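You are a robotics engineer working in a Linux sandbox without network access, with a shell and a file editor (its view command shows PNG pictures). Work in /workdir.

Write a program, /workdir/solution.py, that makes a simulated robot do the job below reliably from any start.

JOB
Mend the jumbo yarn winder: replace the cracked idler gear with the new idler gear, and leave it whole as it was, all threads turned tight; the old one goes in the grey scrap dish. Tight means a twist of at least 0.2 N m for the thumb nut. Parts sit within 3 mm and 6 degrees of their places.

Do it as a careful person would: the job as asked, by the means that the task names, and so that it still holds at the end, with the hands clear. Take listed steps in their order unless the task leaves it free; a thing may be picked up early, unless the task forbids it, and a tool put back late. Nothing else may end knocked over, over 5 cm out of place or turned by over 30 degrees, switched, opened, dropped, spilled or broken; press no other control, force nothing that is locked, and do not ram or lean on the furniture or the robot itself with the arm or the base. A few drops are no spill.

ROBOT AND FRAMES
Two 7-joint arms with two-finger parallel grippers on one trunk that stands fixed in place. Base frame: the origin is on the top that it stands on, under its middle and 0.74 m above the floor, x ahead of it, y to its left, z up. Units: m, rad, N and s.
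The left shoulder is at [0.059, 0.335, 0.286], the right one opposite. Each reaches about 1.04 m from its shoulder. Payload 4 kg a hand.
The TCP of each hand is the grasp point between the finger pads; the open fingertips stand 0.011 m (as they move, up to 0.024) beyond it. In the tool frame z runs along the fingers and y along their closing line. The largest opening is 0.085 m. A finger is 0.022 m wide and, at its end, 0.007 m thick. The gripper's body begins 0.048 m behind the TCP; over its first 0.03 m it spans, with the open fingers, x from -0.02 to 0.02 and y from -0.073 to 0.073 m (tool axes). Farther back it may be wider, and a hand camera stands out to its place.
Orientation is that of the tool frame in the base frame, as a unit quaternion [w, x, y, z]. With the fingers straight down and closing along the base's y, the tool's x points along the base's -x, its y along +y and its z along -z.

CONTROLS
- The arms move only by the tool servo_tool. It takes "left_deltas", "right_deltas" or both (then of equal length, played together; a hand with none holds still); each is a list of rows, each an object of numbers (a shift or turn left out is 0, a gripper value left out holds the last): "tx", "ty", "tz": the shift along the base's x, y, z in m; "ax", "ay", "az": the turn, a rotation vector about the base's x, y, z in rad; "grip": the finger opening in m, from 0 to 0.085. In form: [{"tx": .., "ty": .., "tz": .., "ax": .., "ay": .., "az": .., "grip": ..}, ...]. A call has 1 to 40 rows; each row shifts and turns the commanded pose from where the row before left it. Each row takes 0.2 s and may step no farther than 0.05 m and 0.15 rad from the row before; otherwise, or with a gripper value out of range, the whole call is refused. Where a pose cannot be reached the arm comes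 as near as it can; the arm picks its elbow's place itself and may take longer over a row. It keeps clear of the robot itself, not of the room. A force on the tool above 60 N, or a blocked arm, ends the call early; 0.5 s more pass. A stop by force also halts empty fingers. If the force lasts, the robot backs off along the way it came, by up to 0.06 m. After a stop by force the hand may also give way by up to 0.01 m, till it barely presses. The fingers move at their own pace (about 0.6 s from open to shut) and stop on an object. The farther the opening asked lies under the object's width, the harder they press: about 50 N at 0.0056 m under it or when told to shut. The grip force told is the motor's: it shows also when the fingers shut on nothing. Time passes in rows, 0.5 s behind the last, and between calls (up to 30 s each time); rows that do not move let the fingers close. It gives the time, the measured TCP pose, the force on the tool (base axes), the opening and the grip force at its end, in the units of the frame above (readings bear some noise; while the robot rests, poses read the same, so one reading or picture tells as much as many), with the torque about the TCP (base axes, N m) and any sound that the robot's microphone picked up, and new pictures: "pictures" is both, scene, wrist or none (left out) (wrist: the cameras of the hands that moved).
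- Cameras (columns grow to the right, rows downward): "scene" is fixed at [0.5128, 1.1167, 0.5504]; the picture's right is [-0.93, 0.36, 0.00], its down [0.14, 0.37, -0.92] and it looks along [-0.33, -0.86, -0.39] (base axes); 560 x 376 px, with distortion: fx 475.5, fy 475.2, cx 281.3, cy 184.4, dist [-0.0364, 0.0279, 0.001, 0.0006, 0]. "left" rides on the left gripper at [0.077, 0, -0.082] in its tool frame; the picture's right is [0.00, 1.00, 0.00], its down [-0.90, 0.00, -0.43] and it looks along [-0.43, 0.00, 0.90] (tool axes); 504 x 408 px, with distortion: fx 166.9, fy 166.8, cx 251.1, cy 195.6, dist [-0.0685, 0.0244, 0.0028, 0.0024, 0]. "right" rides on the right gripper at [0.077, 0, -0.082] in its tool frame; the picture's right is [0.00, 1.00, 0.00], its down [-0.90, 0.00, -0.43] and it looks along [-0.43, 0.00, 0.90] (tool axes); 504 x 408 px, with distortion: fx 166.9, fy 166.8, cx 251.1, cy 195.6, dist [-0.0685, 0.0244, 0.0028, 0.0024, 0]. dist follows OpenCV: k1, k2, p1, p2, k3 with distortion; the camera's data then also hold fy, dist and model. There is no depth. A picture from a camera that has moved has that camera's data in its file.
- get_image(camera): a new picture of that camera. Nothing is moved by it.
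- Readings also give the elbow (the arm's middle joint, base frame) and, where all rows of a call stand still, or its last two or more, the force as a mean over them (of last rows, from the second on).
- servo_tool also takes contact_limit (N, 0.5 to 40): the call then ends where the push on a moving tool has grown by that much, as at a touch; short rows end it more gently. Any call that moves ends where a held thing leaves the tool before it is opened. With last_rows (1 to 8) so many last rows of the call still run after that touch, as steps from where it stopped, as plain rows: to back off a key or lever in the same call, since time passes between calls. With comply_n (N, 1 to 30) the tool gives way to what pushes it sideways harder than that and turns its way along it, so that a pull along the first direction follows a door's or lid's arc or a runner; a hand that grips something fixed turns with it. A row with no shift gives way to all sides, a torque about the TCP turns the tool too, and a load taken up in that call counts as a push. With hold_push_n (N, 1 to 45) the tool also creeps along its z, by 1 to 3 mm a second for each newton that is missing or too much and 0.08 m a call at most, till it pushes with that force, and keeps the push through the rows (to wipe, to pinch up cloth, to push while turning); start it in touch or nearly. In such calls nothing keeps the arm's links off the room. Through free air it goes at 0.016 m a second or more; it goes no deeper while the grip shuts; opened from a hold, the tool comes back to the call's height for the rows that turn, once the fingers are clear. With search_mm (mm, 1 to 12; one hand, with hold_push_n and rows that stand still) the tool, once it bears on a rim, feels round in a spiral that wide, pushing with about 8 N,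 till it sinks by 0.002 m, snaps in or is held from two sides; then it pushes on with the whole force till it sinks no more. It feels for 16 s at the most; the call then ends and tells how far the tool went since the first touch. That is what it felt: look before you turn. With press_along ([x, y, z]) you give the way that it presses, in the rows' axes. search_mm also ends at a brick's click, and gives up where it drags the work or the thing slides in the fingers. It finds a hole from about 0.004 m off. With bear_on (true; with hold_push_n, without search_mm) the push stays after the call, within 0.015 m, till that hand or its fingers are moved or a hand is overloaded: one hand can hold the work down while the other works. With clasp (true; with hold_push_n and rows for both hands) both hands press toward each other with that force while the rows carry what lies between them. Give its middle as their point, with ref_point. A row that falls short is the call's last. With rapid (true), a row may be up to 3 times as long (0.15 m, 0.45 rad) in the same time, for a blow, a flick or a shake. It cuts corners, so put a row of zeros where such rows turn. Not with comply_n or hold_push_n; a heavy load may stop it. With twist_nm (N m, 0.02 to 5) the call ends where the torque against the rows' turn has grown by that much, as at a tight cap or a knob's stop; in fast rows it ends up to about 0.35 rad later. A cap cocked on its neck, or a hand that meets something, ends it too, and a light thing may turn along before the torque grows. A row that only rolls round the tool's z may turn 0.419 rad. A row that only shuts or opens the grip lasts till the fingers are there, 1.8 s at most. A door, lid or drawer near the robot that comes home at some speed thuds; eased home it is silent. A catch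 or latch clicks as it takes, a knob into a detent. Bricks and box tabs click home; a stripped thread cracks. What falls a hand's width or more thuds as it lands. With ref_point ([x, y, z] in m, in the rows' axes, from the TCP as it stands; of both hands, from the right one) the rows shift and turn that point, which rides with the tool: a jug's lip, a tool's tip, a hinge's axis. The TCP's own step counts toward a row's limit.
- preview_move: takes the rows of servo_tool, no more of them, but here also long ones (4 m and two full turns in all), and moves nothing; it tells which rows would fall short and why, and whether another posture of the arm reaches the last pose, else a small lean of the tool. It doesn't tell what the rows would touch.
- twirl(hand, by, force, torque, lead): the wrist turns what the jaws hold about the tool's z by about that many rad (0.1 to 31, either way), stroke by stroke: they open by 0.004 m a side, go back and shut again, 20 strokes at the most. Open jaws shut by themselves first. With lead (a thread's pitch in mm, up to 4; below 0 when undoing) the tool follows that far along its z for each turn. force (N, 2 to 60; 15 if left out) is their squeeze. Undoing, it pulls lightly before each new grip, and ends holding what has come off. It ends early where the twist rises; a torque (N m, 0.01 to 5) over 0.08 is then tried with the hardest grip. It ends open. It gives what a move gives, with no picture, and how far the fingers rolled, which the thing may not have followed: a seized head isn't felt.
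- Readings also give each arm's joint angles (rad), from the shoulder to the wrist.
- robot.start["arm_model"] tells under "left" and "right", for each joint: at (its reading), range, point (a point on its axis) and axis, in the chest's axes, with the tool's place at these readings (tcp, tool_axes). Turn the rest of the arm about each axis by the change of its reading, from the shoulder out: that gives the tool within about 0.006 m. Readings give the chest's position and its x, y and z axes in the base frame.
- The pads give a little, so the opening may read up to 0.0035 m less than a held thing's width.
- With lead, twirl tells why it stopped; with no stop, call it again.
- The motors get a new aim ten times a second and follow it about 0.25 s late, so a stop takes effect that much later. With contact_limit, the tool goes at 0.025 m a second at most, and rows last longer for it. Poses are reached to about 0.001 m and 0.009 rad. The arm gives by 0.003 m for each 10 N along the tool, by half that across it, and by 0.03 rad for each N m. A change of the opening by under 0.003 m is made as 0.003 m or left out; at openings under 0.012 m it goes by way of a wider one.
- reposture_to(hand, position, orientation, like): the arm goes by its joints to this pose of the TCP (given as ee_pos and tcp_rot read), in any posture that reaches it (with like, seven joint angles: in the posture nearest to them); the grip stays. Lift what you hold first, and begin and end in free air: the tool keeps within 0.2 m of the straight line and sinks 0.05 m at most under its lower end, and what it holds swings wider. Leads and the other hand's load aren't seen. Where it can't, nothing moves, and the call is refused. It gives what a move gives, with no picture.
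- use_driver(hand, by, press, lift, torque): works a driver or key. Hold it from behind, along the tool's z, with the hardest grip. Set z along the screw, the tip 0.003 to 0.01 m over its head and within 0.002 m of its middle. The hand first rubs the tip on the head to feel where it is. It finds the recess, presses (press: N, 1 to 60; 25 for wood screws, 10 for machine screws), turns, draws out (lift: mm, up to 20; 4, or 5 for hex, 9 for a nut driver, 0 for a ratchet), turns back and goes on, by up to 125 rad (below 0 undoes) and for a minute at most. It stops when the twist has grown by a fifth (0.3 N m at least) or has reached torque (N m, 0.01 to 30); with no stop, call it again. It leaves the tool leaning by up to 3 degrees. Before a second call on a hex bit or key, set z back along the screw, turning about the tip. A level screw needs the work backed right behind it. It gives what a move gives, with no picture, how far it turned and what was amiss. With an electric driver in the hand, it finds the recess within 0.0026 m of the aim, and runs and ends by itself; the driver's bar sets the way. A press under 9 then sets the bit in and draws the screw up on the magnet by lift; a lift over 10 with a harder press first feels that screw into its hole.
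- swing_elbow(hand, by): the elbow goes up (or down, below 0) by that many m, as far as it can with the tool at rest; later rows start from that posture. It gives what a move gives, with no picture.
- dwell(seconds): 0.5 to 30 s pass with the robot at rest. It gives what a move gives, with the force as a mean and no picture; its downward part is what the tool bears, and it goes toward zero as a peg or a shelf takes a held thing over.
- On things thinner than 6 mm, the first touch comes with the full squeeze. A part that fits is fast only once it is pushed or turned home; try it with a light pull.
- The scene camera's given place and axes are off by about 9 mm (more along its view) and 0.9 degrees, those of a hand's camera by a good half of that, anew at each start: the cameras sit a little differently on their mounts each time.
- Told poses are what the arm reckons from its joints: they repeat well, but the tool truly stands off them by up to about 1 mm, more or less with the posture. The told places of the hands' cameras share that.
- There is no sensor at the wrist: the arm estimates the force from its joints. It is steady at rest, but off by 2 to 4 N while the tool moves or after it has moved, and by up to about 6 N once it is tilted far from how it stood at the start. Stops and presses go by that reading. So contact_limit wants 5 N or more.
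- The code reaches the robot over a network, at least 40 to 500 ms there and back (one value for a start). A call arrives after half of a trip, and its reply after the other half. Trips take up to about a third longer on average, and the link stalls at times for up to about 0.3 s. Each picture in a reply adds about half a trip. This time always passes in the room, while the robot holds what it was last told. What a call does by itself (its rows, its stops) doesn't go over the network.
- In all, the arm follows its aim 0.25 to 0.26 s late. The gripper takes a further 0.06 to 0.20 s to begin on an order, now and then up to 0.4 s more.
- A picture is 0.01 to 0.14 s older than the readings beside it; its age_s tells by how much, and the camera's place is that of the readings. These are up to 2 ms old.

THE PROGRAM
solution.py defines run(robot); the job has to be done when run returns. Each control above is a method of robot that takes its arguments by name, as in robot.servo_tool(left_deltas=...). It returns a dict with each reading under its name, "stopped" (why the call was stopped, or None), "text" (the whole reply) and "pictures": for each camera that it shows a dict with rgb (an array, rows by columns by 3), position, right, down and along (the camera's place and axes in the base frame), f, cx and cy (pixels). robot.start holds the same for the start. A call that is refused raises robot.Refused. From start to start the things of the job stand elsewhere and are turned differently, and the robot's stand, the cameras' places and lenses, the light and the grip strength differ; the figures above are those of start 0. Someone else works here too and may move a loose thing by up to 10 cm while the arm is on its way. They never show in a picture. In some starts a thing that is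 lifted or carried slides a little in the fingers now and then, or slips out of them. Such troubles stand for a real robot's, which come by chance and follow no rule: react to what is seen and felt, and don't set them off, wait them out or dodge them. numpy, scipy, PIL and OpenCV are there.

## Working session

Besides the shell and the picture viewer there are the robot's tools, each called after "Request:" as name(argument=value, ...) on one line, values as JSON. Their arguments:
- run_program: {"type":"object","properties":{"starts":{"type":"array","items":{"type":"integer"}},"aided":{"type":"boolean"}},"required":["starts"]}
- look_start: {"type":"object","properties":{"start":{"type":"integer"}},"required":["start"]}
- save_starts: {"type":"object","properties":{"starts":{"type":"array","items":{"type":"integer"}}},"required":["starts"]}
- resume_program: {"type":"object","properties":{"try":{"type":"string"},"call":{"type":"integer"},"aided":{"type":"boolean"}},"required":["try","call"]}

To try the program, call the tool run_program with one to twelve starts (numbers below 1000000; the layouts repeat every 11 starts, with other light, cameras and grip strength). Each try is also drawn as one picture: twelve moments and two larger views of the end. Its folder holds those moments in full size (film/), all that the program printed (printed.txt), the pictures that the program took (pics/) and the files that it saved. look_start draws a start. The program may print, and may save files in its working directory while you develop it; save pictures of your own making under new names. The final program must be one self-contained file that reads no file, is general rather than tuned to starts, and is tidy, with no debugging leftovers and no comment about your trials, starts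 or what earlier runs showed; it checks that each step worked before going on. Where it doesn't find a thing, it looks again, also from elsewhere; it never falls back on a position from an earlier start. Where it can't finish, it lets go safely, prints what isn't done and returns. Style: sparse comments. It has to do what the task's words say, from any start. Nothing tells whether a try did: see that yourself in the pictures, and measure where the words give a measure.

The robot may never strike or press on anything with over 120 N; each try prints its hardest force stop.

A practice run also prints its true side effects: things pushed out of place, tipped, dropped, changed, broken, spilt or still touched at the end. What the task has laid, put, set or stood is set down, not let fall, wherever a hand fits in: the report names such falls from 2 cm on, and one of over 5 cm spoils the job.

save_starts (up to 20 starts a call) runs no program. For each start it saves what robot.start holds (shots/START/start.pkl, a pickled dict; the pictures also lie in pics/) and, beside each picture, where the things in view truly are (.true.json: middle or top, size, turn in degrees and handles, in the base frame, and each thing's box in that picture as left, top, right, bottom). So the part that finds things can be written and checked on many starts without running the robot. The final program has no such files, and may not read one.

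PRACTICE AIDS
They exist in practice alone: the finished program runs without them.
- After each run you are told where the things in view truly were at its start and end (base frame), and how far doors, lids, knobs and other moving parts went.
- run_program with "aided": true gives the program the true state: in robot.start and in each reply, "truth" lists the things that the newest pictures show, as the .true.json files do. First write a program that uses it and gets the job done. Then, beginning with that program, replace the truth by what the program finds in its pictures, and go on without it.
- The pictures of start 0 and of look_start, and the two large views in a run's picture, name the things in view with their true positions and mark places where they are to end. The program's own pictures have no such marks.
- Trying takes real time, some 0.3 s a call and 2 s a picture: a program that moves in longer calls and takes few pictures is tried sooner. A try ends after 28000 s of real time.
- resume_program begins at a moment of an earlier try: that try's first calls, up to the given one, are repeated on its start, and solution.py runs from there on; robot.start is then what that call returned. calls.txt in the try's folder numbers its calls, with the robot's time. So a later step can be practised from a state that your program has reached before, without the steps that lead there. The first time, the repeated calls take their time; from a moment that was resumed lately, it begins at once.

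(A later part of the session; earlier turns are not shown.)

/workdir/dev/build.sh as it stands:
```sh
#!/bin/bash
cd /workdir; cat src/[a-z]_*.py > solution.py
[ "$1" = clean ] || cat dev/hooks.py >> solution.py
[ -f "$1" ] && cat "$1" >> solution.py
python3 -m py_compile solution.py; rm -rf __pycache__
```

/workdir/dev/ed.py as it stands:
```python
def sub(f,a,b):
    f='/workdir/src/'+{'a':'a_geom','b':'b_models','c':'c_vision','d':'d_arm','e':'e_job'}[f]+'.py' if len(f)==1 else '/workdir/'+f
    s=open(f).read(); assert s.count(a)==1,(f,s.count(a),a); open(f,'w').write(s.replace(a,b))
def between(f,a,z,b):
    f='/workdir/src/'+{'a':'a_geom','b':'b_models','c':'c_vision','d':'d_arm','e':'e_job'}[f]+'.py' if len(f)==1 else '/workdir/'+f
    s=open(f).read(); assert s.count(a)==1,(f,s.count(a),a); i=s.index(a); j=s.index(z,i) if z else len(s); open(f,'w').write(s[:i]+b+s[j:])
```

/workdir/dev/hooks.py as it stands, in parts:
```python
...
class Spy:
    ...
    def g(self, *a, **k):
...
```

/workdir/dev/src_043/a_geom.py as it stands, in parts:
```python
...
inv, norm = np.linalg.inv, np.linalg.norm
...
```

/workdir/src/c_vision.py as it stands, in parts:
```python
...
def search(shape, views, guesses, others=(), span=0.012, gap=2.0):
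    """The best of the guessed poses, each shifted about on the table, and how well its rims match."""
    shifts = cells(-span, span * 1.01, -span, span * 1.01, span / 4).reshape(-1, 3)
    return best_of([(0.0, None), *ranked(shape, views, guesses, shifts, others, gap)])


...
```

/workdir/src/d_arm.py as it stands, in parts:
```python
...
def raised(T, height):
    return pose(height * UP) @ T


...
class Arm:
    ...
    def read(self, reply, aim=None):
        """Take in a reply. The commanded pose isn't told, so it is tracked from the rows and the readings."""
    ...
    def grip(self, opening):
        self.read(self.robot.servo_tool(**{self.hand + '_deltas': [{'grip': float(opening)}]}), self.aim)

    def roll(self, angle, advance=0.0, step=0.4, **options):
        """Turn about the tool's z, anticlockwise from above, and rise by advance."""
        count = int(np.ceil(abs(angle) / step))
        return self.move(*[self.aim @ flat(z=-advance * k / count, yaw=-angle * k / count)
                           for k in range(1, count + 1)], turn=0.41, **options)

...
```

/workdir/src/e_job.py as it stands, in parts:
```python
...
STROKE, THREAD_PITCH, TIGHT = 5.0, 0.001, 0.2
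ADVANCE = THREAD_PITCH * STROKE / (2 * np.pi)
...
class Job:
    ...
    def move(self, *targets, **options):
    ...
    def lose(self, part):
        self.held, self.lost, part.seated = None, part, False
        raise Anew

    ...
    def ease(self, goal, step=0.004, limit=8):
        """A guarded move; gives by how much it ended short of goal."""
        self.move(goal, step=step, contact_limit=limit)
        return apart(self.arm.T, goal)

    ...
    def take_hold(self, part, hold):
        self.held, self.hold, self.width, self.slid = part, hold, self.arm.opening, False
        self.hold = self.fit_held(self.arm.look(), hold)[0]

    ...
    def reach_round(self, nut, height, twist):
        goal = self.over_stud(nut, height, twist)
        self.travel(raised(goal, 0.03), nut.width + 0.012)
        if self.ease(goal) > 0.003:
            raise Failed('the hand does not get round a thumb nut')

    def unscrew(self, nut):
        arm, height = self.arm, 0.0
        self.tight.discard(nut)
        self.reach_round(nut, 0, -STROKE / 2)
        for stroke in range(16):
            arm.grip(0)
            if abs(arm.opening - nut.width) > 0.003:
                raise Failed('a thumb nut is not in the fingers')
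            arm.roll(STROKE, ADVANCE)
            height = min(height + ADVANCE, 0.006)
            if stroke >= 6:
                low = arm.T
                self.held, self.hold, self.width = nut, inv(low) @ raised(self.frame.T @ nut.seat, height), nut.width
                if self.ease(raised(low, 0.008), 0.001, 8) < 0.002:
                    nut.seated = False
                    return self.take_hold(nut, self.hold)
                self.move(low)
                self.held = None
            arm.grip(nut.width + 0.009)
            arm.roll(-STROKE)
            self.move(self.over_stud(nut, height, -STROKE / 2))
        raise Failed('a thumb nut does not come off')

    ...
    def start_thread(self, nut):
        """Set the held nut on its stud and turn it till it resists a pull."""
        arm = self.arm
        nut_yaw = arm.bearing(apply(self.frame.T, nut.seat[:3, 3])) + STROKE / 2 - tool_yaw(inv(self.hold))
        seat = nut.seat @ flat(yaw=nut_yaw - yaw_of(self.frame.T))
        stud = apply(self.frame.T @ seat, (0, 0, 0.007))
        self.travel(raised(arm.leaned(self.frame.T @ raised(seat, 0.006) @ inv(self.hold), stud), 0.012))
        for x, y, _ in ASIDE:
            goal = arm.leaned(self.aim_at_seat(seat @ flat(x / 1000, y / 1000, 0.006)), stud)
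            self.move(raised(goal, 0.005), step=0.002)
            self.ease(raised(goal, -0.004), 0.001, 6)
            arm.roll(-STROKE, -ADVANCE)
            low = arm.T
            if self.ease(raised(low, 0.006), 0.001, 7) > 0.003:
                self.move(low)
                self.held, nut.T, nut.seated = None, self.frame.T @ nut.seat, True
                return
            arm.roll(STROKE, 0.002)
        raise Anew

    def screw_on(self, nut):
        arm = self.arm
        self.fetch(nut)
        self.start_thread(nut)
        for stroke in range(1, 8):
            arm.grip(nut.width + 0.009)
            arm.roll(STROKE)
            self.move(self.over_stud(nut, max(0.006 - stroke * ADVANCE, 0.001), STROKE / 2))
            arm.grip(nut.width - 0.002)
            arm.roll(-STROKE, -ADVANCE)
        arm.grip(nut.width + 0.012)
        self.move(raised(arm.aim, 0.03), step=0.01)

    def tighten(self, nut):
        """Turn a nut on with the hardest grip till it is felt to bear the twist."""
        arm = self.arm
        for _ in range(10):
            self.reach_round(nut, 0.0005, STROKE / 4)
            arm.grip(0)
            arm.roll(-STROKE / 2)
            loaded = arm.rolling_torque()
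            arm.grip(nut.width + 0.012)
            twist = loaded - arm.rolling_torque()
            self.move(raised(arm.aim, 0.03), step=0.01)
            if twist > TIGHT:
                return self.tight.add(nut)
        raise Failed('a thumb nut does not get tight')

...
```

```bash
cd /workdir && cat src/d_arm.py; cat dev/show.sh; grep -n '# step' runs/044_start425/log.txt | cut -c1-150; ls runs/044_start425 | head -30
```

```text
# ---------------------------------------------------------------- the arm

WRIST = np.array([0, 0, -0.3095])
UPPER_ARM, FOREARM, NEAREST, FARTHEST = 0.421, 0.314, 0.25, 0.715
OPEN = 0.085


def upright(x, y, z, yaw):
    """The tool pointing down, with its camera toward yaw."""
    return flat(x, y, z, yaw) @ UPSIDE_DOWN


def raised(T, height):
    return pose(height * UP) @ T


def turned(T, turn, point):
    return pose(point, turn) @ pose(-np.asarray(point)) @ T


def tool_yaw(T):
    return np.arctan2(T[0, 1], -T[1, 1])


def lean_of(T):
    return np.arccos(np.clip(-T[2, 2], -1, 1))


class Arm:
    def __init__(self, robot, hand):
        self.robot, self.hand = robot, hand
        start, model = robot.start, robot.start['arm_model'][hand]
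        self.shoulder = np.array(model['point'][1]) @ start['chest axes'] + start['chest position']
        self.roll_sign = -np.sign(np.dot(model['axis'][6], model['tool_axes'][2]))
        self.swing_sign = np.sign(model['axis'][0][2])
        self.mount = np.zeros(6)
        self.read(start)
        self.first_view = View(start['pictures'][hand], self.mount, [Thing('hand', gripper(self.opening), self.T)])
        self.camera_to_tool = inv(self.first_view.told) @ self.T

    def read(self, reply, aim=None):
        """Take in a reply. The commanded pose isn't told, so it is tracked from the rows and the readings."""
        turn = Rotation.from_quat(np.roll(reply[self.hand + '_tcp_rot'], -1)).as_rotvec()
        self.T = pose(reply[self.hand + '_ee_pos'], turn)
        self.opening = reply[self.hand + '_gripper_width']
        self.joints = np.array(reply[self.hand + '_joint angles'])
        self.elbow, self.torque = reply[self.hand + '_elbow'], reply[self.hand + '_wrist_torque'][2]
        self.stopped = reply.get('stopped')
        if aim is None or self.stopped or apart(self.T, aim) > 0.0015:
            self.aim, self.trust = self.T, 0.5
        else:
            off = inv(aim) @ self.T
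            self.aim = aim @ pose(self.trust * off[:3, 3], self.trust * rotvec(off))
            self.trust = max(0.25, self.trust / (1 + self.trust))

    def move(self, *targets, step=0.03, turn=0.14, grip=None, **options):
        """Go straight through the target poses; false if the move was stopped or fell short."""
        rows, aims, at = [], [], self.aim
        for target in targets:
            shift, spin = target[:3, 3] - at[:3, 3], rotvec(target @ inv(at))
            count = int(max(1, np.ceil(norm(shift) / step), np.ceil(norm(spin) / turn)))
            for k in range(1, count + 1):
                rows.append(dict(zip(('tx', 'ty', 'tz', 'ax', 'ay', 'az'), (np.r_[shift, spin] / count).tolist())))
                aims.append(turned(pose(shift * k / count) @ at, spin * k / count, at[:3, 3] + shift * k / count))
            at = target
        if grip is not None:
            rows[0]['grip'] = float(grip)
        for k in range(0, len(rows), 40):
            aim = aims[k:k + 40][-1]
            self.read(self.robot.servo_tool(**{self.hand + '_deltas': rows[k:k + 40]}, **options), aim)
            if self.stopped or apart(self.T, aim) > 0.01:
                return False
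        return True

    def grip(self, opening):
        self.read(self.robot.servo_tool(**{self.hand + '_deltas': [{'grip': float(opening)}]}), self.aim)

    def roll(self, angle, advance=0.0, step=0.4, **options):
        """Turn about the tool's z, anticlockwise from above, and rise by advance."""
        count = int(np.ceil(abs(angle) / step))
        return self.move(*[self.aim @ flat(z=-advance * k / count, yaw=-angle * k / count)
                           for k in range(1, count + 1)], turn=0.41, **options)

    def rolling_torque(self):
        """The mean torque about the vertical while the tool rolls on clockwise."""
        torques = []
        for _ in range(6):
            self.roll(-0.06)
            torques.append(self.torque)
        return np.mean(torques[1:])

    def wound_up(self):
        """Whether the shoulder or the wrist has flipped over, so that its joints stand the long way round."""
        first, _, third, _, fifth = np.abs(self.joints[:5])
        return first + third > 3.5 or first > 2.9 or fifth > 2.3

    def unwind(self):
        like = self.joints * (0, 0, 0, 1, 0, 1, 0)
        like[[0, 6]] = self.swing_sign * self.bearing(self.T[:3, 3]), self.roll_sign * self.twist(self.T)
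        orientation = np.roll(Rotation.from_matrix(self.T[:3, :3]).as_quat(), 1)
        with suppress(self.robot.Refused):
            self.read(self.robot.reposture_to(hand=self.hand, position=self.T[:3, 3].tolist(),
                                              orientation=orientation.tolist(), like=like.tolist()))

    def keep_elbow_up(self):
        if self.elbow[2] < 0.52:
            with suppress(self.robot.Refused):
                self.read(self.robot.swing_elbow(hand=self.hand, by=0.25), self.aim)

    def look(self):
        view = View(self.robot.get_image(camera=self.hand)['pictures'][self.hand], self.mount)
        view.tool = view.told @ self.camera_to_tool
        view.blockers.append(Thing('hand', gripper(self.opening), view.tool))
        return view

    def bearing(self, point):
        return np.arctan2(point[..., 1] - self.shoulder[1], point[..., 0] - self.shoulder[0])

    def twist(self, T):
        """How far the wrist is rolled from the middle of its range at that pose."""
        return wrap(tool_yaw(T) - self.bearing(T[:3, 3]))

    def twist_now(self):
        about = 1.2 * self.roll_sign * self.joints[6]
        return about + wrap(self.twist(self.aim) - about)

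    def works_at(self, point):
        out = norm((point - self.shoulder)[:2])
        return 0.1 < out < 0.8 and abs(self.bearing(point)) < 2.2 and norm(point[:2] + (0.15, 0)) > 0.22

    def fold(self, wrists):
        """How far the wrist has to rise from these places for the arm to fold that far."""
        wrists = wrists - self.shoulder
        return np.sqrt(np.maximum(NEAREST ** 2 - norm(wrists[..., :2], axis=-1) ** 2, 0)) - wrists[..., 2]

    def reaches(self, T):
        return NEAREST <= norm(apply(T, WRIST) - self.shoulder) <= FARTHEST

    def strain(self, T):
        """How near a leaning tool brings the wrist to its limits or to being straight; 0 while it is well clear."""
        if not self.reaches(T):
            return np.inf
        wrist = apply(T, WRIST)
        far = norm(wrist - self.shoulder)
        dip = (np.arccos((far ** 2 + FOREARM ** 2 - UPPER_ARM ** 2) / (2 * far * FOREARM))
               - np.arcsin((wrist - self.shoulder)[2] / far))
        forearm = upright(0, 0, 0, self.bearing(wrist) + np.pi) @ pose(turn=(0, dip - np.pi / 2, 0))
        swing, bend, roll = Rotation.from_matrix((inv(forearm) @ T @ flat(yaw=np.pi))[:3, :3]).as_euler('ZYZ')
        over = np.maximum([abs(swing) - 1.5, abs(bend - 1.15) - 0.65, abs(roll) - 2.5], 0)
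        return 25 * lean_of(T) * (over ** 2).sum() + 20 * max(0, abs(self.twist(T)) - 2.65)

    def leaned(self, T, pivot):
        """T, leaned about pivot toward or away from the shoulder no more than it takes to be in reach."""
        axis = heading(self.bearing(pivot) + np.pi / 2)
        for angle in sorted(np.radians(np.arange(-45, 45, 0.5)), key=abs):
            if self.reaches(leaning := turned(T, angle * axis, pivot)):
                return leaning
        raise Failed('a place is out of reach')

    def turn_to(self, goal):
        """The tool's turn on the way to goal that keeps the wrist within its range."""
        return self.twist(goal) + self.bearing(goal[:3, 3]) - self.twist_now() - self.bearing(self.aim[:3, 3])

    def direct(self, goal):
        """A track of (turn, x, y) to goal that only skirts the shoulder."""
        points = np.linspace(self.aim[:3, 3], goal[:3, 3]) - self.shoulder
        out = norm(points[:, :2], axis=1)
        points = points * np.maximum(1, min(out[0], out[-1], 0.3) / out)[:, None] + self.shoulder
        swing = self.bearing(points) - self.bearing(points[0])
        return np.c_[swing + np.linspace(0, self.turn_to(goal) - swing[-1]), points[:, :2]]

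    def route(self, goal, track=None):
        """Evenly spaced poses from here to goal, along a track."""
        track = self.direct(goal) if track is None else track
        first, last = (np.r_[T[2, 3], rotvec(inv(upright(0, 0, 0, tool_yaw(T))) @ T)] for T in (self.aim, goal))
        run = np.r_[0, np.cumsum(np.abs(np.diff(track, axis=0) / (0.12, 0.018, 0.018)).max(1))] + 1e-9
        poses = []
        for share in np.linspace(0, 1, int(run[-1] + norm((last - first)[1:]) / 0.2) + 2):
            turn, x, y = (np.interp(share * run[-1], run, values) for values in track.T)
            z, *lean = first + share * (last - first)
            poses.append(upright(x, y, z, tool_yaw(self.aim) + turn) @ pose(turn=lean))
        return poses


# ---------------------------------------------------------------- the table

class Bench:
    """Where the table is bare, and how high the things on it stand."""

    PITCH, CORNER, STEP, TALLEST = 0.005, np.array([-0.5, -1.1]), 0.02, 0.28

    def __init__(self, columns):
        self.grid = cells(self.CORNER[0], 1.2, self.CORNER[1], 1.1, self.PITCH)
        self.columns = np.any([norm((self.grid - column)[..., :2], axis=-1) < 0.05 for column in columns], 0)
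        self.top = np.zeros(self.grid.shape[:2], bool)
        self.clutter = np.zeros(self.grid.shape[:2], np.float32)
        self.glare, self.trims = np.zeros(self.top.shape), 0
        self.see_through = np.zeros((round(self.TALLEST / self.STEP), *self.top.shape), int)

    def index(self, points, cell_map):
        size = np.array(cell_map.shape)
        k = (points[..., :2] - self.CORNER) / self.PITCH * size / self.top.shape
        return tuple(np.moveaxis(np.clip(k.round().astype(int), 0, size - 1), -1, 0))

    def grown(self, cell_map, margin):
        size = 2 * round(margin / self.PITCH * len(cell_map) / len(self.top)) + 1
        return cv2.dilate(np.float32(cell_map), cv2.getStructuringElement(cv2.MORPH_ELLIPSE, (size, size)))

    def heights(self, things, zoom=1):
        tops = np.zeros(zoom * np.array(self.top.shape), np.float32)
        for thing in things:
            faces = np.split(thing.shape.planes @ inv(thing.T), thing.shape.first[1:])
            for (points, _), planes in zip(thing.shape.solids, faces):
                points, roofs = apply(thing.T, points), planes[planes[:, 2] > 0.3]
                rim = np.stack(self.index(points, tops), 1).astype(np.int32)
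                window = np.zeros(np.ptp(rim, axis=0)[::-1] + 1, np.uint8)
                under = np.argwhere(cv2.fillConvexPoly(window, cv2.convexHull(rim - rim.min(0)), 1).T) + rim.min(0)
                levels = -((under * self.PITCH / zoom + self.CORNER) @ roofs[:, :2].T + roofs[:, 3]) / roofs[:, 2]
                k = tuple(under.T)
                tops[k] = np.maximum(tops[k], levels.min(1, initial=points[:, 2].max()))
        return tops

    def survey(self, views, things):
        """What is neither table nor one of the things is clutter, as high as no picture sees the table through it.

        A patch of glare with no clutter next to it is taken to be flat."""
        for level, count in enumerate(self.see_through):
            count += (painted(views, 'table', self.grid + level * self.STEP * UP) > 0.5).sum(0)
        self.glare += np.nansum(painted(views, 'glare', self.grid) - 0.35, 0)
        known = self.grown(self.heights(things) > 0, 0.015) > 0
        bare = cv2.morphologyEx(np.uint8(self.see_through[0] >= 2), cv2.MORPH_OPEN, np.ones((3, 3))) > 0
        labels = cv2.connectedComponents(np.uint8(bare | known | (self.grown(self.glare > 0, 0.015) > 0)))[1]
        joined_up = (bare | known) & (labels == labels[self.index(things[0].T[:3, 3], labels)])
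        rim = cv2.convexHull(np.argwhere(joined_up & bare)[:, ::-1].astype(np.int32))
        self.top = cv2.fillConvexPoly(np.zeros(bare.shape, np.uint8), rim, 1) > 0
        strange = cv2.morphologyEx(np.uint8(self.top & ~joined_up), cv2.MORPH_OPEN, np.ones((5, 5))) > 0
        self.clutter[:] = 0.01 * strange
        strange &= self.grown(cv2.erode(np.uint8(strange & (self.glare <= 0)), np.ones((5, 5))), 0.05) > 0
        for level, count in enumerate(self.see_through[1:], 2):
            self.clutter[strange & (count == 0) | self.columns] = level * self.STEP

    def terrain(self, things, margin, zoom=1):
        clutter = np.kron(self.grown(self.clutter, max(margin, 0.015)), np.ones((zoom, zoom), np.float32))
        return np.maximum(self.grown(self.heights(things, zoom), margin), clutter)

    def clearance(self, terrain, points, table=True):
        below = terrain[self.index(points, terrain)]
        return np.min(points[:, 2] - below, where=table | (below > 0), initial=1.0)

    def is_top(self, point):
        return self.top[self.index(point, self.top)]

    def is_clear(self, point):
        return self.is_top(point) and not self.clutter[self.index(point, self.clutter)]

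    def is_bare(self, view, spot, radius, others):
        """Whether a picture shows only table about a spot, however the light tints it."""
        near = self.grid[norm(self.grid - spot, axis=-1) < radius]
        return (painted([view], 'tinted', near[None], others) < 0.2).sum() < 20

    def trim(self):
        """Take some of the margin off the clutter; false if none is left."""
        self.trims += 1
        if self.trims <= 2:
            self.clutter = -self.grown(-self.clutter, 0.015)
        return self.trims <= 2

    def room(self, blocked):
        return cv2.distanceTransform(np.uint8(~blocked), cv2.DIST_L2, 5) * self.PITCH


class Ways:
    """The best ways to carry a load from where it is: short, low over the table, and away from its edges."""

    PITCH, HALF = np.array([0.3, 0.015, 0.015]), np.array([18, 36, 36])  # in turn, x and y

    def __init__(self, arm, bench, things, load, hand):
        self.arm, self.start = arm, np.r_[0, arm.aim[:2, 3]]
        size = 2 * self.HALF + 1
        self.nodes = self.start + self.PITCH * (np.moveaxis(np.indices(size), 0, -1) - self.HALF)
        places, terrain = self.nodes[0][..., [1, 2, 0]] * (1, 1, 0), bench.terrain(things, 0.025)
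        ground, edges = (cell_map[bench.index(places, cell_map)] for cell_map in (terrain, bench.room(~bench.top)))
        grounded = pose(-np.r_[self.start[1:], apply(arm.aim, load)[:, 2].min()]) @ arm.aim
        body, lifts, barred = apply(grounded, np.vstack([load, hand])), [], []
        for turn in self.nodes[:, 0, 0, 0]:
            points = apply(flat(yaw=turn), body[body[:, 2].argsort()])
            columns, lowest = np.unique((points[:, :2] / self.PITCH[1:]).round().astype(int), True, axis=0)
            needs = [np.roll(ground, -column, (0, 1)) - z for column, z in zip(columns, points[lowest, 2])]
            wrists = places + apply(flat(yaw=turn) @ grounded, WRIST)
            twists = arm.twist_now() + turn + arm.bearing(arm.aim[:3, 3]) - arm.bearing(places)
            lifts.append(np.max(needs + [arm.fold(wrists)], 0))
            barred.append((np.abs(twists) > 2.75) | (norm(wrists - arm.shoulder, axis=-1) > FARTHEST))
        risks = (0.02 + np.array(lifts) + 0.5 * np.maximum(0.1 - edges, 0) + barred).ravel()
        index = np.arange(risks.size).reshape(size)
        steps = np.array([(1, 0, 0), (0, 1, 0), (0, 0, 1), (0, 1, 1), (0, 1, -1)])
        tails = np.tile(index[:-1, :-1, 1:-1].reshape(-1, 1), len(steps))
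        heads = tails + steps @ (size[1] * size[2], size[2], 1)
        rows = norm(steps * (2, 0.75, 0.75), axis=1) + np.abs(risks[tails] - risks[heads]) / 0.04
        graph = csr_matrix(((rows * (risks[tails] + risks[heads]) / 2).ravel(), (tails.ravel(), heads.ravel())),
                           (risks.size,) * 2)
        self.prices, self.before = dijkstra(graph, False, risks.size // 2, return_predecessors=True)

    def node(self, turn, points):
        cell = (np.stack(np.broadcast_arrays(turn, points[..., 0], points[..., 1]), -1) - self.start) / self.PITCH
        return np.ravel_multi_index(np.moveaxis(cell.round().astype(int) + self.HALF, -1, 0), 2 * self.HALF + 1, 'clip')

    def price(self, goal):
        return self.prices[self.node(self.arm.turn_to(goal), goal[:3, 3])]

    def track(self, goal):
        end = np.r_[self.arm.turn_to(goal), goal[:2, 3]]
        trail = [self.node(end[0], end[1:])]
        while self.before[trail[0]] >= 0:
            trail.insert(0, self.before[trail[0]])
        track = np.vstack([self.start, self.nodes.reshape(-1, 3)[trail[1:-1]], end])
        for _ in range(3):
            track[1:-1] = (track[:-2] + 2 * track[1:-1] + track[2:]) / 4
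        return track
#!/bin/bash
# show.sh RUN FROMCALL TOCALL [regex]
awk -v a=$2 -v b=$3 '{c=substr($2,2)+0} c>=a&&c<=b' /workdir/runs/$1/log.txt | grep -E "${4:-.}" | sed -E 's/ q \[.*\] ez....//; s/ +/ /g; s/^ ?[0-9.]+ //; s/stopped in row [0-9]+ \([a-z ]+\): //; s/.contact_limit.: /lim/' | cut -c1-${W:-190}
2:   0.0 c0   # step 0 call 0
116:  49.1 c20   # step 1 call 20
174:  76.2 c36   # step 2 call 36
219:  98.6 c49   # step 3 call 49
308: 223.5 c103   # step 4 call 103
398: 341.0 c157   # step 5 call 157
456: 370.6 c174   # step 6 call 174
546: 400.0 c193   # step 7 call 193
615: 438.6 c212   # step 8 call 212
670: 466.4 c228   # step 9 call 228
709: 481.9 c238   # step 10 call 238
797: 551.2 c267   # step 11 call 267
863: 589.1 c285   # step 12 call 285
894: 603.1 c293   # step 13 call 293
986: 722.1 c347   # step 14 call 347
1077: 841.4 c401   # step 15 call 401
1105: 867.8 c421   # step 16 call 421
1158: 919.9 c461   # step 17 call 461
1230: 954.1 c483   # step 18 call 483
calls.txt
ck00.pkl
ck01.pkl
ck02.pkl
ck03.pkl
ck04.pkl
ck05.pkl
ck06.pkl
ck07.pkl
ck08.pkl
ck09.pkl
ck10.pkl
ck11.pkl
ck12.pkl
ck13.pkl
ck14.pkl
ck15.pkl
ck16.pkl
ck17.pkl
ck18.pkl
film
film.png
log.txt
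pics
printed.txt
solution.py
start.pkl
v000.pkl
v001.pkl
v002.pkl
```

```bash
cd /workdir && W=230 dev/show.sh 044_start425 293 325; echo ...; W=200 dev/show.sh 044_start425 421 461 | head -70
```

```text
c293 look 55 (356.4 170.8 91.5 y16.5 t0.4)
c293 > is_there thumb nut [v55] 
c293 fit thumb nut [v55] (355.3 170.2 0.0 y-163.4 t0.0) -> (356.9 170.7 -0.0 y-163.8 t0.0) share 0.74 TRUE d=[ 0.9 -0.3 -0. ] y119 t0 
c293 < is_there True 
c293 > keep_track v55 thumb nut 
c293 > attempt screw_on thumb nut 
c293 # step 13 call 293
c293 > screw_on thumb nut 
c293 > fetch thumb nut 
c293 > pick thumb nut 
c293 > plan_grasp thumb nut [] 
c293 < plan_grasp [(0.0 0.0 27.5 y180.0 t0.0),0.027] 
c293 > gets_to (356.9 170.7 92.5 y38.7 t0.0) 0.041 
c293 > rise 0.36 
c294 . servo 8 (355.9 170.7 360.0 y16.6 t0.2) w38.3 g0 F [1.8, 1.9, 0.4] Tz 0.05 
c295 . repos 0 {'position': [0.3559, 0.1707, 0.36], 'orientation': [-0.0009995812631579154, 0.9895854505261571, 0.14393970189471378, 0.0009995812631577344], 'like': [0.5087731656496048, -0.0, 0.0, 1.66, 0.0, 1.59, -0.7976582379217
c296 . servo 12 (356.5 170.9 92.8 y38.5 t0.3) w41.6 g0 F [1.4, 1.5, 3.3] Tz 0.22 
c296 < gets_to True 
c296 > confirm thumb nut 
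c297 look 56 (356.7 170.8 92.3 y38.5 t0.2)
c297 > is_there thumb nut [v56] 
c297 fit thumb nut [v56] (356.9 170.7 -0.0 y-141.3 t0.0) -> (357.5 171.1 -0.0 y-142.4 t0.0) share 0.77 TRUE d=[ 1.5 0.1 -0. ] y119 t0 
c297 < is_there True 
c297 > keep_track v56 thumb nut 
c298 . servo 1 (357.2 170.4 67.4 y38.1 t0.3) w41.6 g0 F [1.2, 0.0, 1.9] Tz 0.16 
c298 > ease (357.5 171.1 27.5 y37.6 t0.0) 
c299 . servo 10 {lim8} (357.5 170.4 27.3 y38.1 t0.4) w41.6 g0 F [3.9, 0.4, 3.7] Tz 0.13 
c299 < ease 0.0007192 
c300 . servo 1 (357.9 170.4 27.5 y37.7 t0.2) w27.3 g39 F [4.0, -0.2, 3.5] Tz 0.19 
c300 > take_hold thumb nut (0.0 -0.0 27.5 y180.0 t0.0) 
c301 look 57 (358.0 170.7 27.0 y37.6 t0.2)
c301 fit thumb nut [v57] (358.0 170.8 -0.5 y-142.4 t0.2) -> (357.1 169.9 -0.4 y-142.4 t0.2) share 0.77 TRUE d=[ 0.1 -1.1 -0.4] y120 t0 
c301 > ease (357.6 170.8 37.5 y37.7 t0.1) 0.003 20 
c302 . servo 4 {lim20} (357.4 170.8 37.4 y37.7 t0.2) w27.3 g38 F [1.0, 2.3, -1.4] Tz 0.01 
c302 < ease 0.0002189 
c302 < pick (0.0 0.0 27.5 y180.0 t0.0) 
c302 > start_thread thumb nut 
c302 > gets_to (519.9 188.3 105.5 y125.5 t0.0) None 
c302 # carry thumb nut len 247 top 80 rows 26
c303 . servo 14 (351.0 185.4 96.6 y117.1 t0.3) w27.3 g39 F [2.1, 1.3, -1.1] Tz 0.05 
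c304 . servo 12 (520.1 188.1 104.7 y125.7 t0.1) w27.3 g38 F [1.6, -1.2, 0.6] Tz 0.09 
c304 < gets_to True 
c304 > aim_at_seat (0.0 -50.0 66.0 y-144.6 t0.0) 
c304 > sight 
c305 look 58 (519.9 188.3 104.6 y125.7 t0.0)
c305 fit thumb nut [v58] (520.7 187.3 77.2 y-54.3 t0.1) -> (520.8 187.5 77.2 y-54.3 t0.1) share 0.90 TRUE d=[ 0.8 -0.5 0.2] y-152 t1 
c305 search 54 0.56 (523.4 185.3 74.7 y-54.3 t12.1)
c305 fit thumb nut [v58] (523.4 185.3 74.7 y-54.3 t12.1) -> (523.7 184.3 74.5 y-54.3 t11.1) share 0.81 TRUE d=[ 2.8 -2.4 -2.6] y-152 t1 
c305 < sight v58 hold [-1.2 0.3 27.4][-0. -0. -0.]
c305 fit frame [v58] (470.7 187.3 0.0 y90.1 t0.0) -> (470.8 187.4 -0.1 y90.1 t0.0) share 0.97 
c305 < aim_at_seat (519.8 188.2 93.4 y125.5 t0.1) 
c306 . servo 4 (520.5 188.2 98.8 y125.7 t0.1) w27.3 g39 F [1.3, 0.6, 2.7] Tz 0.1 
c306 > ease (519.8 188.2 89.4 y125.5 t0.1) 0.001 6 
c307 . servo 10 {lim6} (520.2 187.7 95.0 y125.7 t0.2) w27.3 g39 F [1.5, -0.3, -1.0] Tz 0.03 the force on the tool changed by as much as was asked; the commanded pose now lies on the row's line, as far along as the tool got
c307 < ease 0.005678 
c308 . servo 13 (522.7 184.7 94.3 y-161.1 t1.3) w26.7 g39 F [11.9, -4.5, -2.3] Tz 0.13 
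c308 > ease (522.7 184.7 100.3 y-161.1 t1.3) 0.001 7 
c309 . servo 7 {lim7} (520.6 188.4 100.1 y-160.8 t0.2) w26.7 g38 F [1.1, 0.5, -1.9] Tz -0.05 
c309 < ease 0.004259 
c310 . servo 1 (522.6 184.8 94.3 y-161.4 t1.3) w26.7 g39 F [1.0, 0.4, 1.5] Tz 0.21 
c311 . servo 1 (522.7 184.8 94.3 y-161.4 t1.4) w36.5 g0 F [0.8, -0.1, 2.3] Tz 0.16 
c312 . servo 13 (522.4 184.3 94.4 y125.2 t1.3) w36.5 g0 F [2.7, 0.4, -1.2] Tz 0.08 heard: thud
c313 . servo 1 (520.6 187.6 92.4 y125.1 t0.3) w36.5 g0 F [2.0, 0.6, 0.9] Tz 0.21 
c314 . servo 1 (520.6 187.6 92.3 y125.1 t0.3) w24.3 g0 F [2.0, 0.6, 0.8] Tz 0.21 
c315 . servo 13 (520.9 187.6 91.5 y-161.4 t0.2) w24.3 g0 F [1.3, 0.2, 0.7] Tz 0.04 
c316 . servo 1 (520.8 187.5 91.4 y-161.4 t0.1) w36.5 g0 F [1.4, 0.2, 0.6] Tz 0.05 
c317 . servo 13 (520.4 187.3 90.7 y125.2 t0.4) w36.5 g0 F [4.8, 2.1, -0.3] Tz 0.14 
c318 . servo 1 (520.4 187.2 91.9 y125.6 t0.2) w36.5 g0 F [4.7, 1.8, 1.2] Tz 0.16 
c319 . servo 1 (520.4 187.2 91.7 y125.6 t0.3) w25.7 g0 F [4.8, 1.8, 1.2] Tz 0.16 
c320 . servo 13 (521.3 187.3 90.8 y-161.1 t0.0) w25.7 g0 F [2.4, 0.3, -1.3] Tz 0.1 
c321 . servo 1 (521.3 187.2 90.7 y-161.1 t0.3) w36.5 g0 F [1.9, 0.9, 0.7] Tz 0.01 
c322 . servo 13 (520.8 187.5 90.8 y125.4 t0.1) w36.5 g0 F [2.6, 1.2, 1.8] Tz 0.1 
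c323 . servo 1 (520.4 187.6 91.0 y125.5 t0.1) w36.5 g0 F [1.7, -1.3, 1.5] Tz 0.0 
c324 . servo 1 (520.4 187.5 91.0 y125.5 t0.1) w24.3 g0 F [1.7, -1.3, 1.5] Tz 0.0 
c325 . servo 13 (520.6 187.4 89.5 y-161.4 t0.5) w24.3 g0 F [0.0, -0.4, 1.1] Tz -0.04 
...
c421 . servo 3 (420.3 188.1 118.6 y-135.0 t0.0) w38.9 g0 F [3.2, -0.7, 0.0] Tz -0.09 
c421 > attempt tighten thumb nut 
c421 # step 16 call 421
c421 > tighten thumb nut 
c421 > reach_round thumb nut 0.0005 1.25 
c421 > gets_to (520.7 187.4 118.0 y53.9 t0.0) 0.039 
c422 . servo 14 (464.5 187.9 126.9 y-54.0 t0.3) w38.9 g0 F [2.4, -0.1, -1.4] Tz -0.05 
c423 . servo 14 (514.1 187.7 124.2 y40.2 t0.2) w38.9 g0 F [0.9, 0.2, 0.6] Tz 0.06 
c424 . servo 4 (521.5 187.5 117.4 y53.5 t0.3) w38.9 g0 F [1.9, -0.4, 1.4] Tz 0.14 
c424 < gets_to True 
c424 > ease (520.7 187.4 88.0 y53.9 t0.0) 
c425 . servo 8 {lim8} (521.2 187.8 88.0 y53.5 t0.1) w38.9 g0 F [2.9, -1.4, 2.3] Tz 0.19 
c425 < ease 0.0006216 
c426 . servo 1 (521.2 187.6 88.8 y54.0 t0.1) w5.7 g39 F [1.3, -1.1, 1.6] Tz 0.08 
c427 . servo 7 (520.2 186.5 89.2 y-89.4 t0.3) w5.7 g39 F [2.3, -1.0, 3.8] Tz 0.23 
c428 . servo 1 (520.3 186.5 89.2 y-92.6 t0.3) w5.7 g39 F [2.2, -1.9, 4.0] Tz 0.3 
c429 . servo 1 (520.2 186.7 89.2 y-96.3 t0.3) w5.7 g39 F [1.0, -2.2, 0.4] Tz 0.29 
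c430 . servo 1 (520.4 186.8 89.2 y-99.7 t0.2) w5.7 g39 F [1.0, 0.3, 2.1] Tz 0.21 
c431 . servo 1 (520.4 186.9 89.2 y-103.2 t0.0) w5.1 g39 F [-0.7, -2.1, 2.5] Tz 0.17 
c432 . servo 1 (520.4 187.0 89.2 y-106.4 t0.2) w5.1 g39 F [-1.2, -3.2, 1.2] Tz 0.24 
c433 . servo 1 (520.4 187.0 89.2 y-109.8 t0.3) w5.7 g39 F [-0.6, 0.7, 3.6] Tz 0.25 
c434 . servo 1 (520.4 187.0 89.1 y-109.8 t0.3) w39.2 g0 F [2.3, 2.3, 0.8] Tz 0.06 
c435 . servo 1 (521.5 187.6 88.3 y-113.5 t0.3) w39.2 g0 F [1.7, -0.3, 1.3] Tz -0.02 
c436 . servo 1 (521.6 187.5 88.4 y-117.1 t0.3) w39.2 g0 F [3.3, -0.4, -0.6] Tz 0.15 
c437 . servo 1 (521.5 187.6 88.2 y-120.1 t0.3) w39.2 g0 F [1.0, 0.1, 1.2] Tz 0.13 
c438 . servo 1 (521.6 187.8 88.2 y-123.8 t0.3) w39.2 g0 F [0.9, -0.1, 1.0] Tz 0.11 
c439 . servo 1 (520.8 186.8 88.6 y-127.4 t0.3) w39.2 g0 F [2.9, -0.1, 0.9] Tz 0.01 
c440 . servo 1 (521.4 187.6 88.5 y-131.0 t0.4) w39.2 g0 F [1.1, 0.1, 1.9] Tz -0.03 
c441 . servo 3 (521.3 187.7 118.4 y-131.0 t0.4) w39.2 g0 F [2.0, -0.4, 0.5] Tz -0.02 
c441 > reach_round thumb nut 0.0005 1.25 
c441 > gets_to (520.7 187.4 118.0 y53.9 t0.0) 0.039 
c442 . servo 14 (521.6 188.0 124.0 y-48.7 t0.1) w39.2 g0 F [0.2, -1.3, -0.5] Tz 0.04 
c443 . servo 14 (521.1 187.9 123.7 y47.0 t0.2) w39.2 g0 F [2.0, -0.3, 0.5] Tz 0.07 
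c444 . servo 3 (521.3 187.5 118.2 y54.1 t0.3) w39.2 g0 F [2.8, -0.5, 3.9] Tz 0.17 
c444 < gets_to True 
c444 > ease (520.7 187.4 88.0 y53.9 t0.0) 
c445 . servo 8 {lim8} (521.0 187.5 87.3 y54.1 t0.3) w39.2 g0 F [0.9, 0.2, 4.0] Tz 0.05 
c445 < ease 0.0007591 
c446 . servo 1 (521.1 187.4 87.2 y54.1 t0.3) w5.7 g38 F [0.4, -0.8, 3.0] Tz -0.01 
c447 . servo 7 (520.4 187.0 87.7 y-89.4 t0.6) w5.7 g38 F [2.6, -2.3, 0.4] Tz 0.14 
c448 . servo 1 (520.4 187.1 87.7 y-92.8 t0.4) w5.7 g38 F [1.0, -1.2, 2.0] Tz 0.22 
c449 . servo 1 (520.5 187.2 87.7 y-96.1 t0.5) w5.7 g38 F [-0.4, -3.2, 0.5] Tz 0.19 
c450 . servo 1 (520.5 187.3 87.7 y-99.7 t0.4) w5.7 g39 F [1.5, -1.9, 1.9] Tz 0.3 
c451 . servo 1 (520.6 187.5 87.7 y-103.0 t0.4) w5.7 g39 F [1.4, -4.1, 0.2] Tz 0.2 
c452 . servo 1 (520.7 187.7 87.8 y-106.4 t0.4) w5.1 g39 F [1.3, 0.9, 0.0] Tz 0.24 
c453 . servo 1 (520.8 187.7 87.8 y-109.4 t0.4) w5.7 g39 F [2.5, -0.9, 0.0] Tz 0.24 
c454 . servo 1 (520.7 187.7 87.7 y-109.9 t0.4) w39.2 g0 F [3.1, -0.9, 0.1] Tz 0.07 
c455 . servo 1 (520.8 187.9 87.9 y-113.5 t0.4) w39.2 g0 F [-0.2, 0.2, 0.2] Tz 0.03 
c456 . servo 1 (520.7 187.6 87.7 y-116.7 t0.4) w39.2 g0 F [1.6, 0.3, -1.8] Tz -0.06 
c457 . servo 1 (520.7 187.7 87.6 y-120.3 t0.4) w39.2 g0 F [0.8, -0.6, 1.3] Tz 0.02 
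c458 . servo 1 (520.8 187.9 87.6 y-123.9 t0.4) w39.2 g0 F [1.4, 0.9, 1.1] Tz 0.0 
c459 . servo 1 (520.8 188.0 87.7 y-127.1 t0.4) w39.2 g0 F [1.4, 0.4, 0.1] Tz 0.12 
c460 . servo 1 (520.8 188.0 87.6 y-130.5 t0.3) w39.2 g0 F [2.7, 0.2, 0.4] Tz 0.07 
c461 . servo 3 (521.2 187.6 117.5 y-130.4 t0.4) w39.2 g0 F [2.1, 0.6, -1.7] Tz -0.14 
c461 > attempt fit_head 
c461 # step 17 call 461
c461 > fit_head 
c461 > look_down [0.4707 0.2339 0. ] 0.12 -0.8 
c461 > gets_to (451.9 265.8 120.0 y-59.6 t0.0) 0.085 
```

```bash
cd /workdir && cat > dev/pull.py <<'E'
import re,sys,glob,numpy as np
P=re.compile(r'\((-?[\d.]+) (-?[\d.]+) (-?[\d.]+) y')
res={'7':[], '8':[]}
for f in sorted(glob.glob('runs/04[0-9]_*/log.txt')+glob.glob('runs/03[5-9]_*/log.txt')):
    L=open(f).read().splitlines(); last=None; prev=None; want=None
    for l in L:
        if '. servo' in l:
            m=P.search(l); p=np.array(list(map(float,m.groups())))
            if want:
                res[want].append((p[2]-last[2], np.hypot(*(p-last)[:2]), 'force on the tool' in l, f.split('/')[1], l.split()[1], np.hypot(*(prev-last)[:2]))); want=None
            prev,last=last,p
        m=re.search(r'> ease \(.*\) 0.001 ([78])\s*$',l)
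        if m: want=m.group(1)
for k,v in res.items():
    print('limit',k,len(v))
    for st in (True,False):
        r=np.array([x[0] for x in v if x[2]==st]); s=np.array([x[1] for x in v if x[2]==st])
        if len(r): print(' stopped',st,len(r),'rise pct',np.percentile(r,[0,5,50,95,99,100]).round(1),'side',np.percentile(s,[50,95,100]).round(1))
    for x in v:
        if x[1]>1.5 or (x[2] and x[0]>2.5): print('  ',[round(float(a),1) if not isinstance(a,(str,bool)) else a for a in x])
E
dev/py dev/pull.py; grep -h "servo 1 " runs/044_start423/log.txt | grep -oE "w[0-9.]+ g[0-9]+" | sort | uniq -c | sort -k2 | head -60
```

```text
limit 7 97
 stopped True 95 rise pct [-0.1  0.   0.   0.   0.   0.1] side [0.  0.1 0.1]
 stopped False 2 rise pct [5.2 5.2 5.5 5.8 5.8 5.8] side [2.6 4.1 4.3]
   [5.8, 4.3, False, '044_start425', 'c309', 3.9]
limit 8 197
 stopped True 98 rise pct [-0.1  0.   0.   0.   0.1  0.1] side [0.  0.1 0.1]
 stopped False 99 rise pct [7.4 7.7 8.3 9.  9.3 9.4] side [0.5 1.4 2.2]
   [7.5, 1.7, False, '042_start406', 'c93', 1.0]
   [7.9, 1.6, False, '042_start408', 'c93', 1.0]
   [7.4, 2.2, False, '042_start411', 'c90', 0.6]
   [7.6, 1.9, False, '043_start415', 'c146', 0.6]
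   [7.7, 1.6, False, '044_start423', 'c91', 1.1]
      1 w23.8 g38
      1 w24.1 g38
      1 w26.3 g38
      1 w26.6 g16
      1 w26.6 g17
      4 w26.6 g18
      1 w26.6 g19
     20 w26.6 g38
      5 w27.4 g17
      2 w27.4 g18
      1 w27.4 g37
     16 w27.4 g38
      3 w29.9 g38
      4 w32.4 g38
     16 w35.6 g0
     25 w36.0 g0
     12 w36.4 g0
      5 w36.7 g0
      1 w37.1 g0
      1 w38.2 g0
     17 w38.9 g0
      1 w39.6 g0
      4 w42.1 g0
      2 w43.6 g0
      2 w44.3 g0
      1 w58.3 g0
      1 w58.7 g0
      1 w85.0 g0
      1 w85.3 g0
```

```bash
cd /workdir && cp -r src dev/src_044 && cat > dev/_e.py <<'E'
from ed import *
sub('d', """        self.opening = reply[self.hand + '_gripper_width']
""", """        self.opening, self.squeeze = reply[self.hand + '_gripper_width'], reply[self.hand + '_grip_force']
""")
between('e', "    def unscrew(self, nut):", "            arm.grip(nut.width + 0.009)\n            arm.roll(-STROKE)\n", '''    def grip_nut(self, nut, opening=0.0):
        self.arm.grip(opening)
        if self.arm.squeeze < 3 or abs(self.arm.opening - nut.width) > 0.003:
            self.arm.grip(nut.width + 0.012)
            self.lose(nut)

    def nut_lifts(self):
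        """Whether the held nut follows a light pull."""
        low = self.arm.T[2, 3]
        self.ease(raised(self.arm.aim, 0.008), 0.001, 7.5)
        risen = self.arm.T[2, 3] - low
        if risen < 0.005:
            self.move(raised(self.arm.aim, -risen))
        return risen >= 0.005

    def unscrew(self, nut):
        arm, height = self.arm, 0.0
        self.tight.discard(nut)
        self.reach_round(nut, 0, -STROKE / 2)
        for stroke in range(16):
            self.grip_nut(nut)
            arm.roll(STROKE, ADVANCE)
            height = min(height + ADVANCE, 0.006)
            if stroke >= 6:
                self.held, self.hold, self.width = nut, inv(arm.T) @ raised(self.frame.T @ nut.seat, height), nut.width
                if self.nut_lifts():
                    nut.seated = False
                    return self.take_hold(nut, self.hold)
                self.held = None
''')
sub('e', """            low = arm.T
            if self.ease(raised(low, 0.006), 0.001, 7) > 0.003:
                self.move(low)
""", """            if not self.nut_lifts():
""")
sub('e', "            arm.roll(STROKE, 0.002)\n", "            arm.roll(STROKE)\n")
sub('e', "            arm.grip(nut.width - 0.002)\n", "            self.grip_nut(nut, nut.width - 0.002)\n")
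sub('e', """            self.reach_round(nut, 0.0005, STROKE / 4)
            arm.grip(0)
""", """            self.reach_round(nut, 0.0005, STROKE / 4)
            self.grip_nut(nut)
""")
E
cat dev/ed.py; dev/py dev/_e.py; sed -n '/def reach_round/,/def is_scrapped/p' src/e_job.py; cat dev/resume.py
cat > dev/gr.py <<'E'
import re,glob,collections
c=collections.Counter()
for f in sorted(glob.glob('runs/04[0-9]_*/log.txt')+glob.glob('runs/03[0-9]_*/log.txt')):
    on=False
    for l in open(f):
        if '> attempt' in l: on='screw_on' in l
        m=re.search(r'servo +1 .* w(2[3-8]\.\d) +g(\d+)',l)
        if on and m: c[int(m[2])]+=1
print(sorted(c.items()))
E
dev/py dev/gr.py
```

```text
def sub(f,a,b):
    f='/workdir/src/'+{'a':'a_geom','b':'b_models','c':'c_vision','d':'d_arm','e':'e_job'}[f]+'.py' if len(f)==1 else '/workdir/'+f
    s=open(f).read(); assert s.count(a)==1,(f,s.count(a),a); open(f,'w').write(s.replace(a,b))
def between(f,a,z,b):
    f='/workdir/src/'+{'a':'a_geom','b':'b_models','c':'c_vision','d':'d_arm','e':'e_job'}[f]+'.py' if len(f)==1 else '/workdir/'+f
    s=open(f).read(); assert s.count(a)==1,(f,s.count(a),a); i=s.index(a); j=s.index(z,i) if z else len(s); open(f,'w').write(s[:i]+b+s[j:])
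    def reach_round(self, nut, height, twist):
        goal = self.over_stud(nut, height, twist)
        self.travel(raised(goal, 0.03), nut.width + 0.012)
        if self.ease(goal) > 0.003:
            raise Failed('the hand does not get round a thumb nut')

    def grip_nut(self, nut, opening=0.0):
        self.arm.grip(opening)
        if self.arm.squeeze < 3 or abs(self.arm.opening - nut.width) > 0.003:
            self.arm.grip(nut.width + 0.012)
            self.lose(nut)

    def nut_lifts(self):
        """Whether the held nut follows a light pull."""
        low = self.arm.T[2, 3]
        self.ease(raised(self.arm.aim, 0.008), 0.001, 7.5)
        risen = self.arm.T[2, 3] - low
        if risen < 0.005:
            self.move(raised(self.arm.aim, -risen))
        return risen >= 0.005

    def unscrew(self, nut):
        arm, height = self.arm, 0.0
        self.tight.discard(nut)
        self.reach_round(nut, 0, -STROKE / 2)
        for stroke in range(16):
            self.grip_nut(nut)
            arm.roll(STROKE, ADVANCE)
            height = min(height + ADVANCE, 0.006)
            if stroke >= 6:
                self.held, self.hold, self.width = nut, inv(arm.T) @ raised(self.frame.T @ nut.seat, height), nut.width
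                if self.nut_lifts():
                    nut.seated = False
                    return self.take_hold(nut, self.hold)
                self.held = None
            arm.grip(nut.width + 0.009)
            arm.roll(-STROKE)
            self.move(self.over_stud(nut, height, -STROKE / 2))
        raise Failed('a thumb nut does not come off')

    def is_scrapped(self):
# usage: resume.py RUN K [extra.py]  -> builds solution.py that goes on from checkpoint K of that run
import sys,pickle,zlib,base64,os,numpy as np
run,k=sys.argv[1],int(sys.argv[2])
os.system('dev/build.sh '+' '.join(sys.argv[3:]))
d=pickle.load(open('runs/%s/start.pkl'%run,'rb')); ck=pickle.load(open('runs/%s/ck%02d.pkl'%(run,k),'rb'))
d={a:b for a,b in d.items() if a!='truth'}
for p in d['pictures'].values(): p['rgb']=p['rgb']*0+100
blob=base64.b64encode(zlib.compress(pickle.dumps((d,ck)))).decode()
open('solution.py','a').write('''
import base64,zlib
START,CK=pickle.loads(zlib.decompress(base64.b64decode(%r)))
_init2=Job.__init__
def init2(j,robot):
    now=robot.start; robot.start=START; _init2(j,robot); ck=CK; b=j.bench
    for a in j.arms: a.read(now)
    j.arm=j.arms[ck['hand']=='right']; j.arm.mount[:]=ck['mount']
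    b.top=np.unpackbits(ck['top'])[:b.top.size].reshape(b.top.shape)>0; b.clutter=np.float32(ck['clutter'])
    b.see_through[:]=np.frombuffer(zlib.decompress(ck['see']),np.uint8).reshape(b.see_through.shape)
    for t,(T,s,_) in zip((j.frame,j.crank,j.spindle,j.dish,*j.parts),ck['things']): t.T,t.seated=T,s
    j.scrapped=ck['scrapped']; j.tight={n for n,t in zip(j.nuts,ck['tight']) if t}; j.surveyed,j.measured=ck['flags']
    j.lost=None if ck['lost'] is None else j.parts[ck['lost']]; assert not ck['held']
    D['calls']=ck['calls']; D['step']=ck['step']
Job.__init__=init2
_run2=run
def run(robot):
    _run2(robot); pickle.dump(START,open('start.pkl','wb'))
'''%blob)
print('resume',run,'call',ck['calls'])
[(0, 7), (16, 107), (17, 353), (18, 273), (19, 39), (20, 19), (21, 18), (22, 2), (36, 3), (37, 7), (38, 41), (39, 31), (40, 22), (41, 4), (42, 5), (43, 8), (44, 32), (45, 20), (46, 32), (47, 3), (48, 11), (49, 8), (50, 29), (51, 7)]
```

```bash
cd /workdir && dev/py dev/resume.py 044_start425 13
```

```text
resume 044_start425 call 293
```

Request:
resume_program(try="044_start425", call=293, aided=true)

```text
start 425: the program ran to its end; ended at 972 s after 191 calls; force stops 0; side effects: none; picture: runs/045_start425/film.png
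truly, at the start (base frame, m): crank wheel middle [0.47, 0.1, 0.054], turned 90.0 degrees; spindle gear middle [0.47, 0.233, 0.05], turned 108.0 degrees; idler gear middle [0.493, -0.068, 0.014], turned 147.0 degrees; gear bridge middle [0.47, 0.211, 0.055], turned 90.0 degrees; winding head middle [0.47, 0.234, 0.125], turned 108.0 degrees; axle cap middle [0.47, 0.1, 0.051], turned 90.0 degrees; thumb nut middle [0.52, 0.187, 0.068], turned 90.0 degrees; thumb nut middle [0.42, 0.187, 0.068], turned 90.0 degrees; cracked idler gear middle [0.468, 0.187, 0.035], turned 90.0 degrees; grey scrap dish top [0.47, -0.19, 0.003], turned 90.0 degrees; winder leaflet middle [0.187, 0.025, 0.133], turned 98.0 degrees
truly, at the end (base frame, m): crank wheel middle [0.47, 0.1, 0.054], turned 90.0 degrees; idler gear middle [0.47, 0.187, 0.035], turned 90.0 degrees; gear bridge middle [0.47, 0.211, 0.055], turned 90.0 degrees; winding head middle [0.47, 0.234, 0.125], turned 107.0 degrees; axle cap middle [0.47, 0.1, 0.051], turned 90.0 degrees; thumb nut middle [0.52, 0.187, 0.068], turned -168.0 degrees; thumb nut middle [0.42, 0.187, 0.068], turned -144.0 degrees; cracked idler gear middle [0.47, -0.189, 0.018], turned 71.0 degrees; grey scrap dish top [0.47, -0.19, 0.003], turned 90.0 degrees; grey scrap dish middle [0.47, -0.19, 0.011], turned 90.0 degrees; winder leaflet middle [0.187, 0.025, 0.133], turned 98.0 degrees; folded orange t-shirt middle [0.454, -0.493, 0.052], turned 90.0 degrees; folded orange t-shirt middle [0.452, -0.5, 0.031], turned 91.0 degrees; folded orange t-shirt middle [0.464, -0.494, 0.01], turned 89.0 degrees
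t 971.8 looks 19
```

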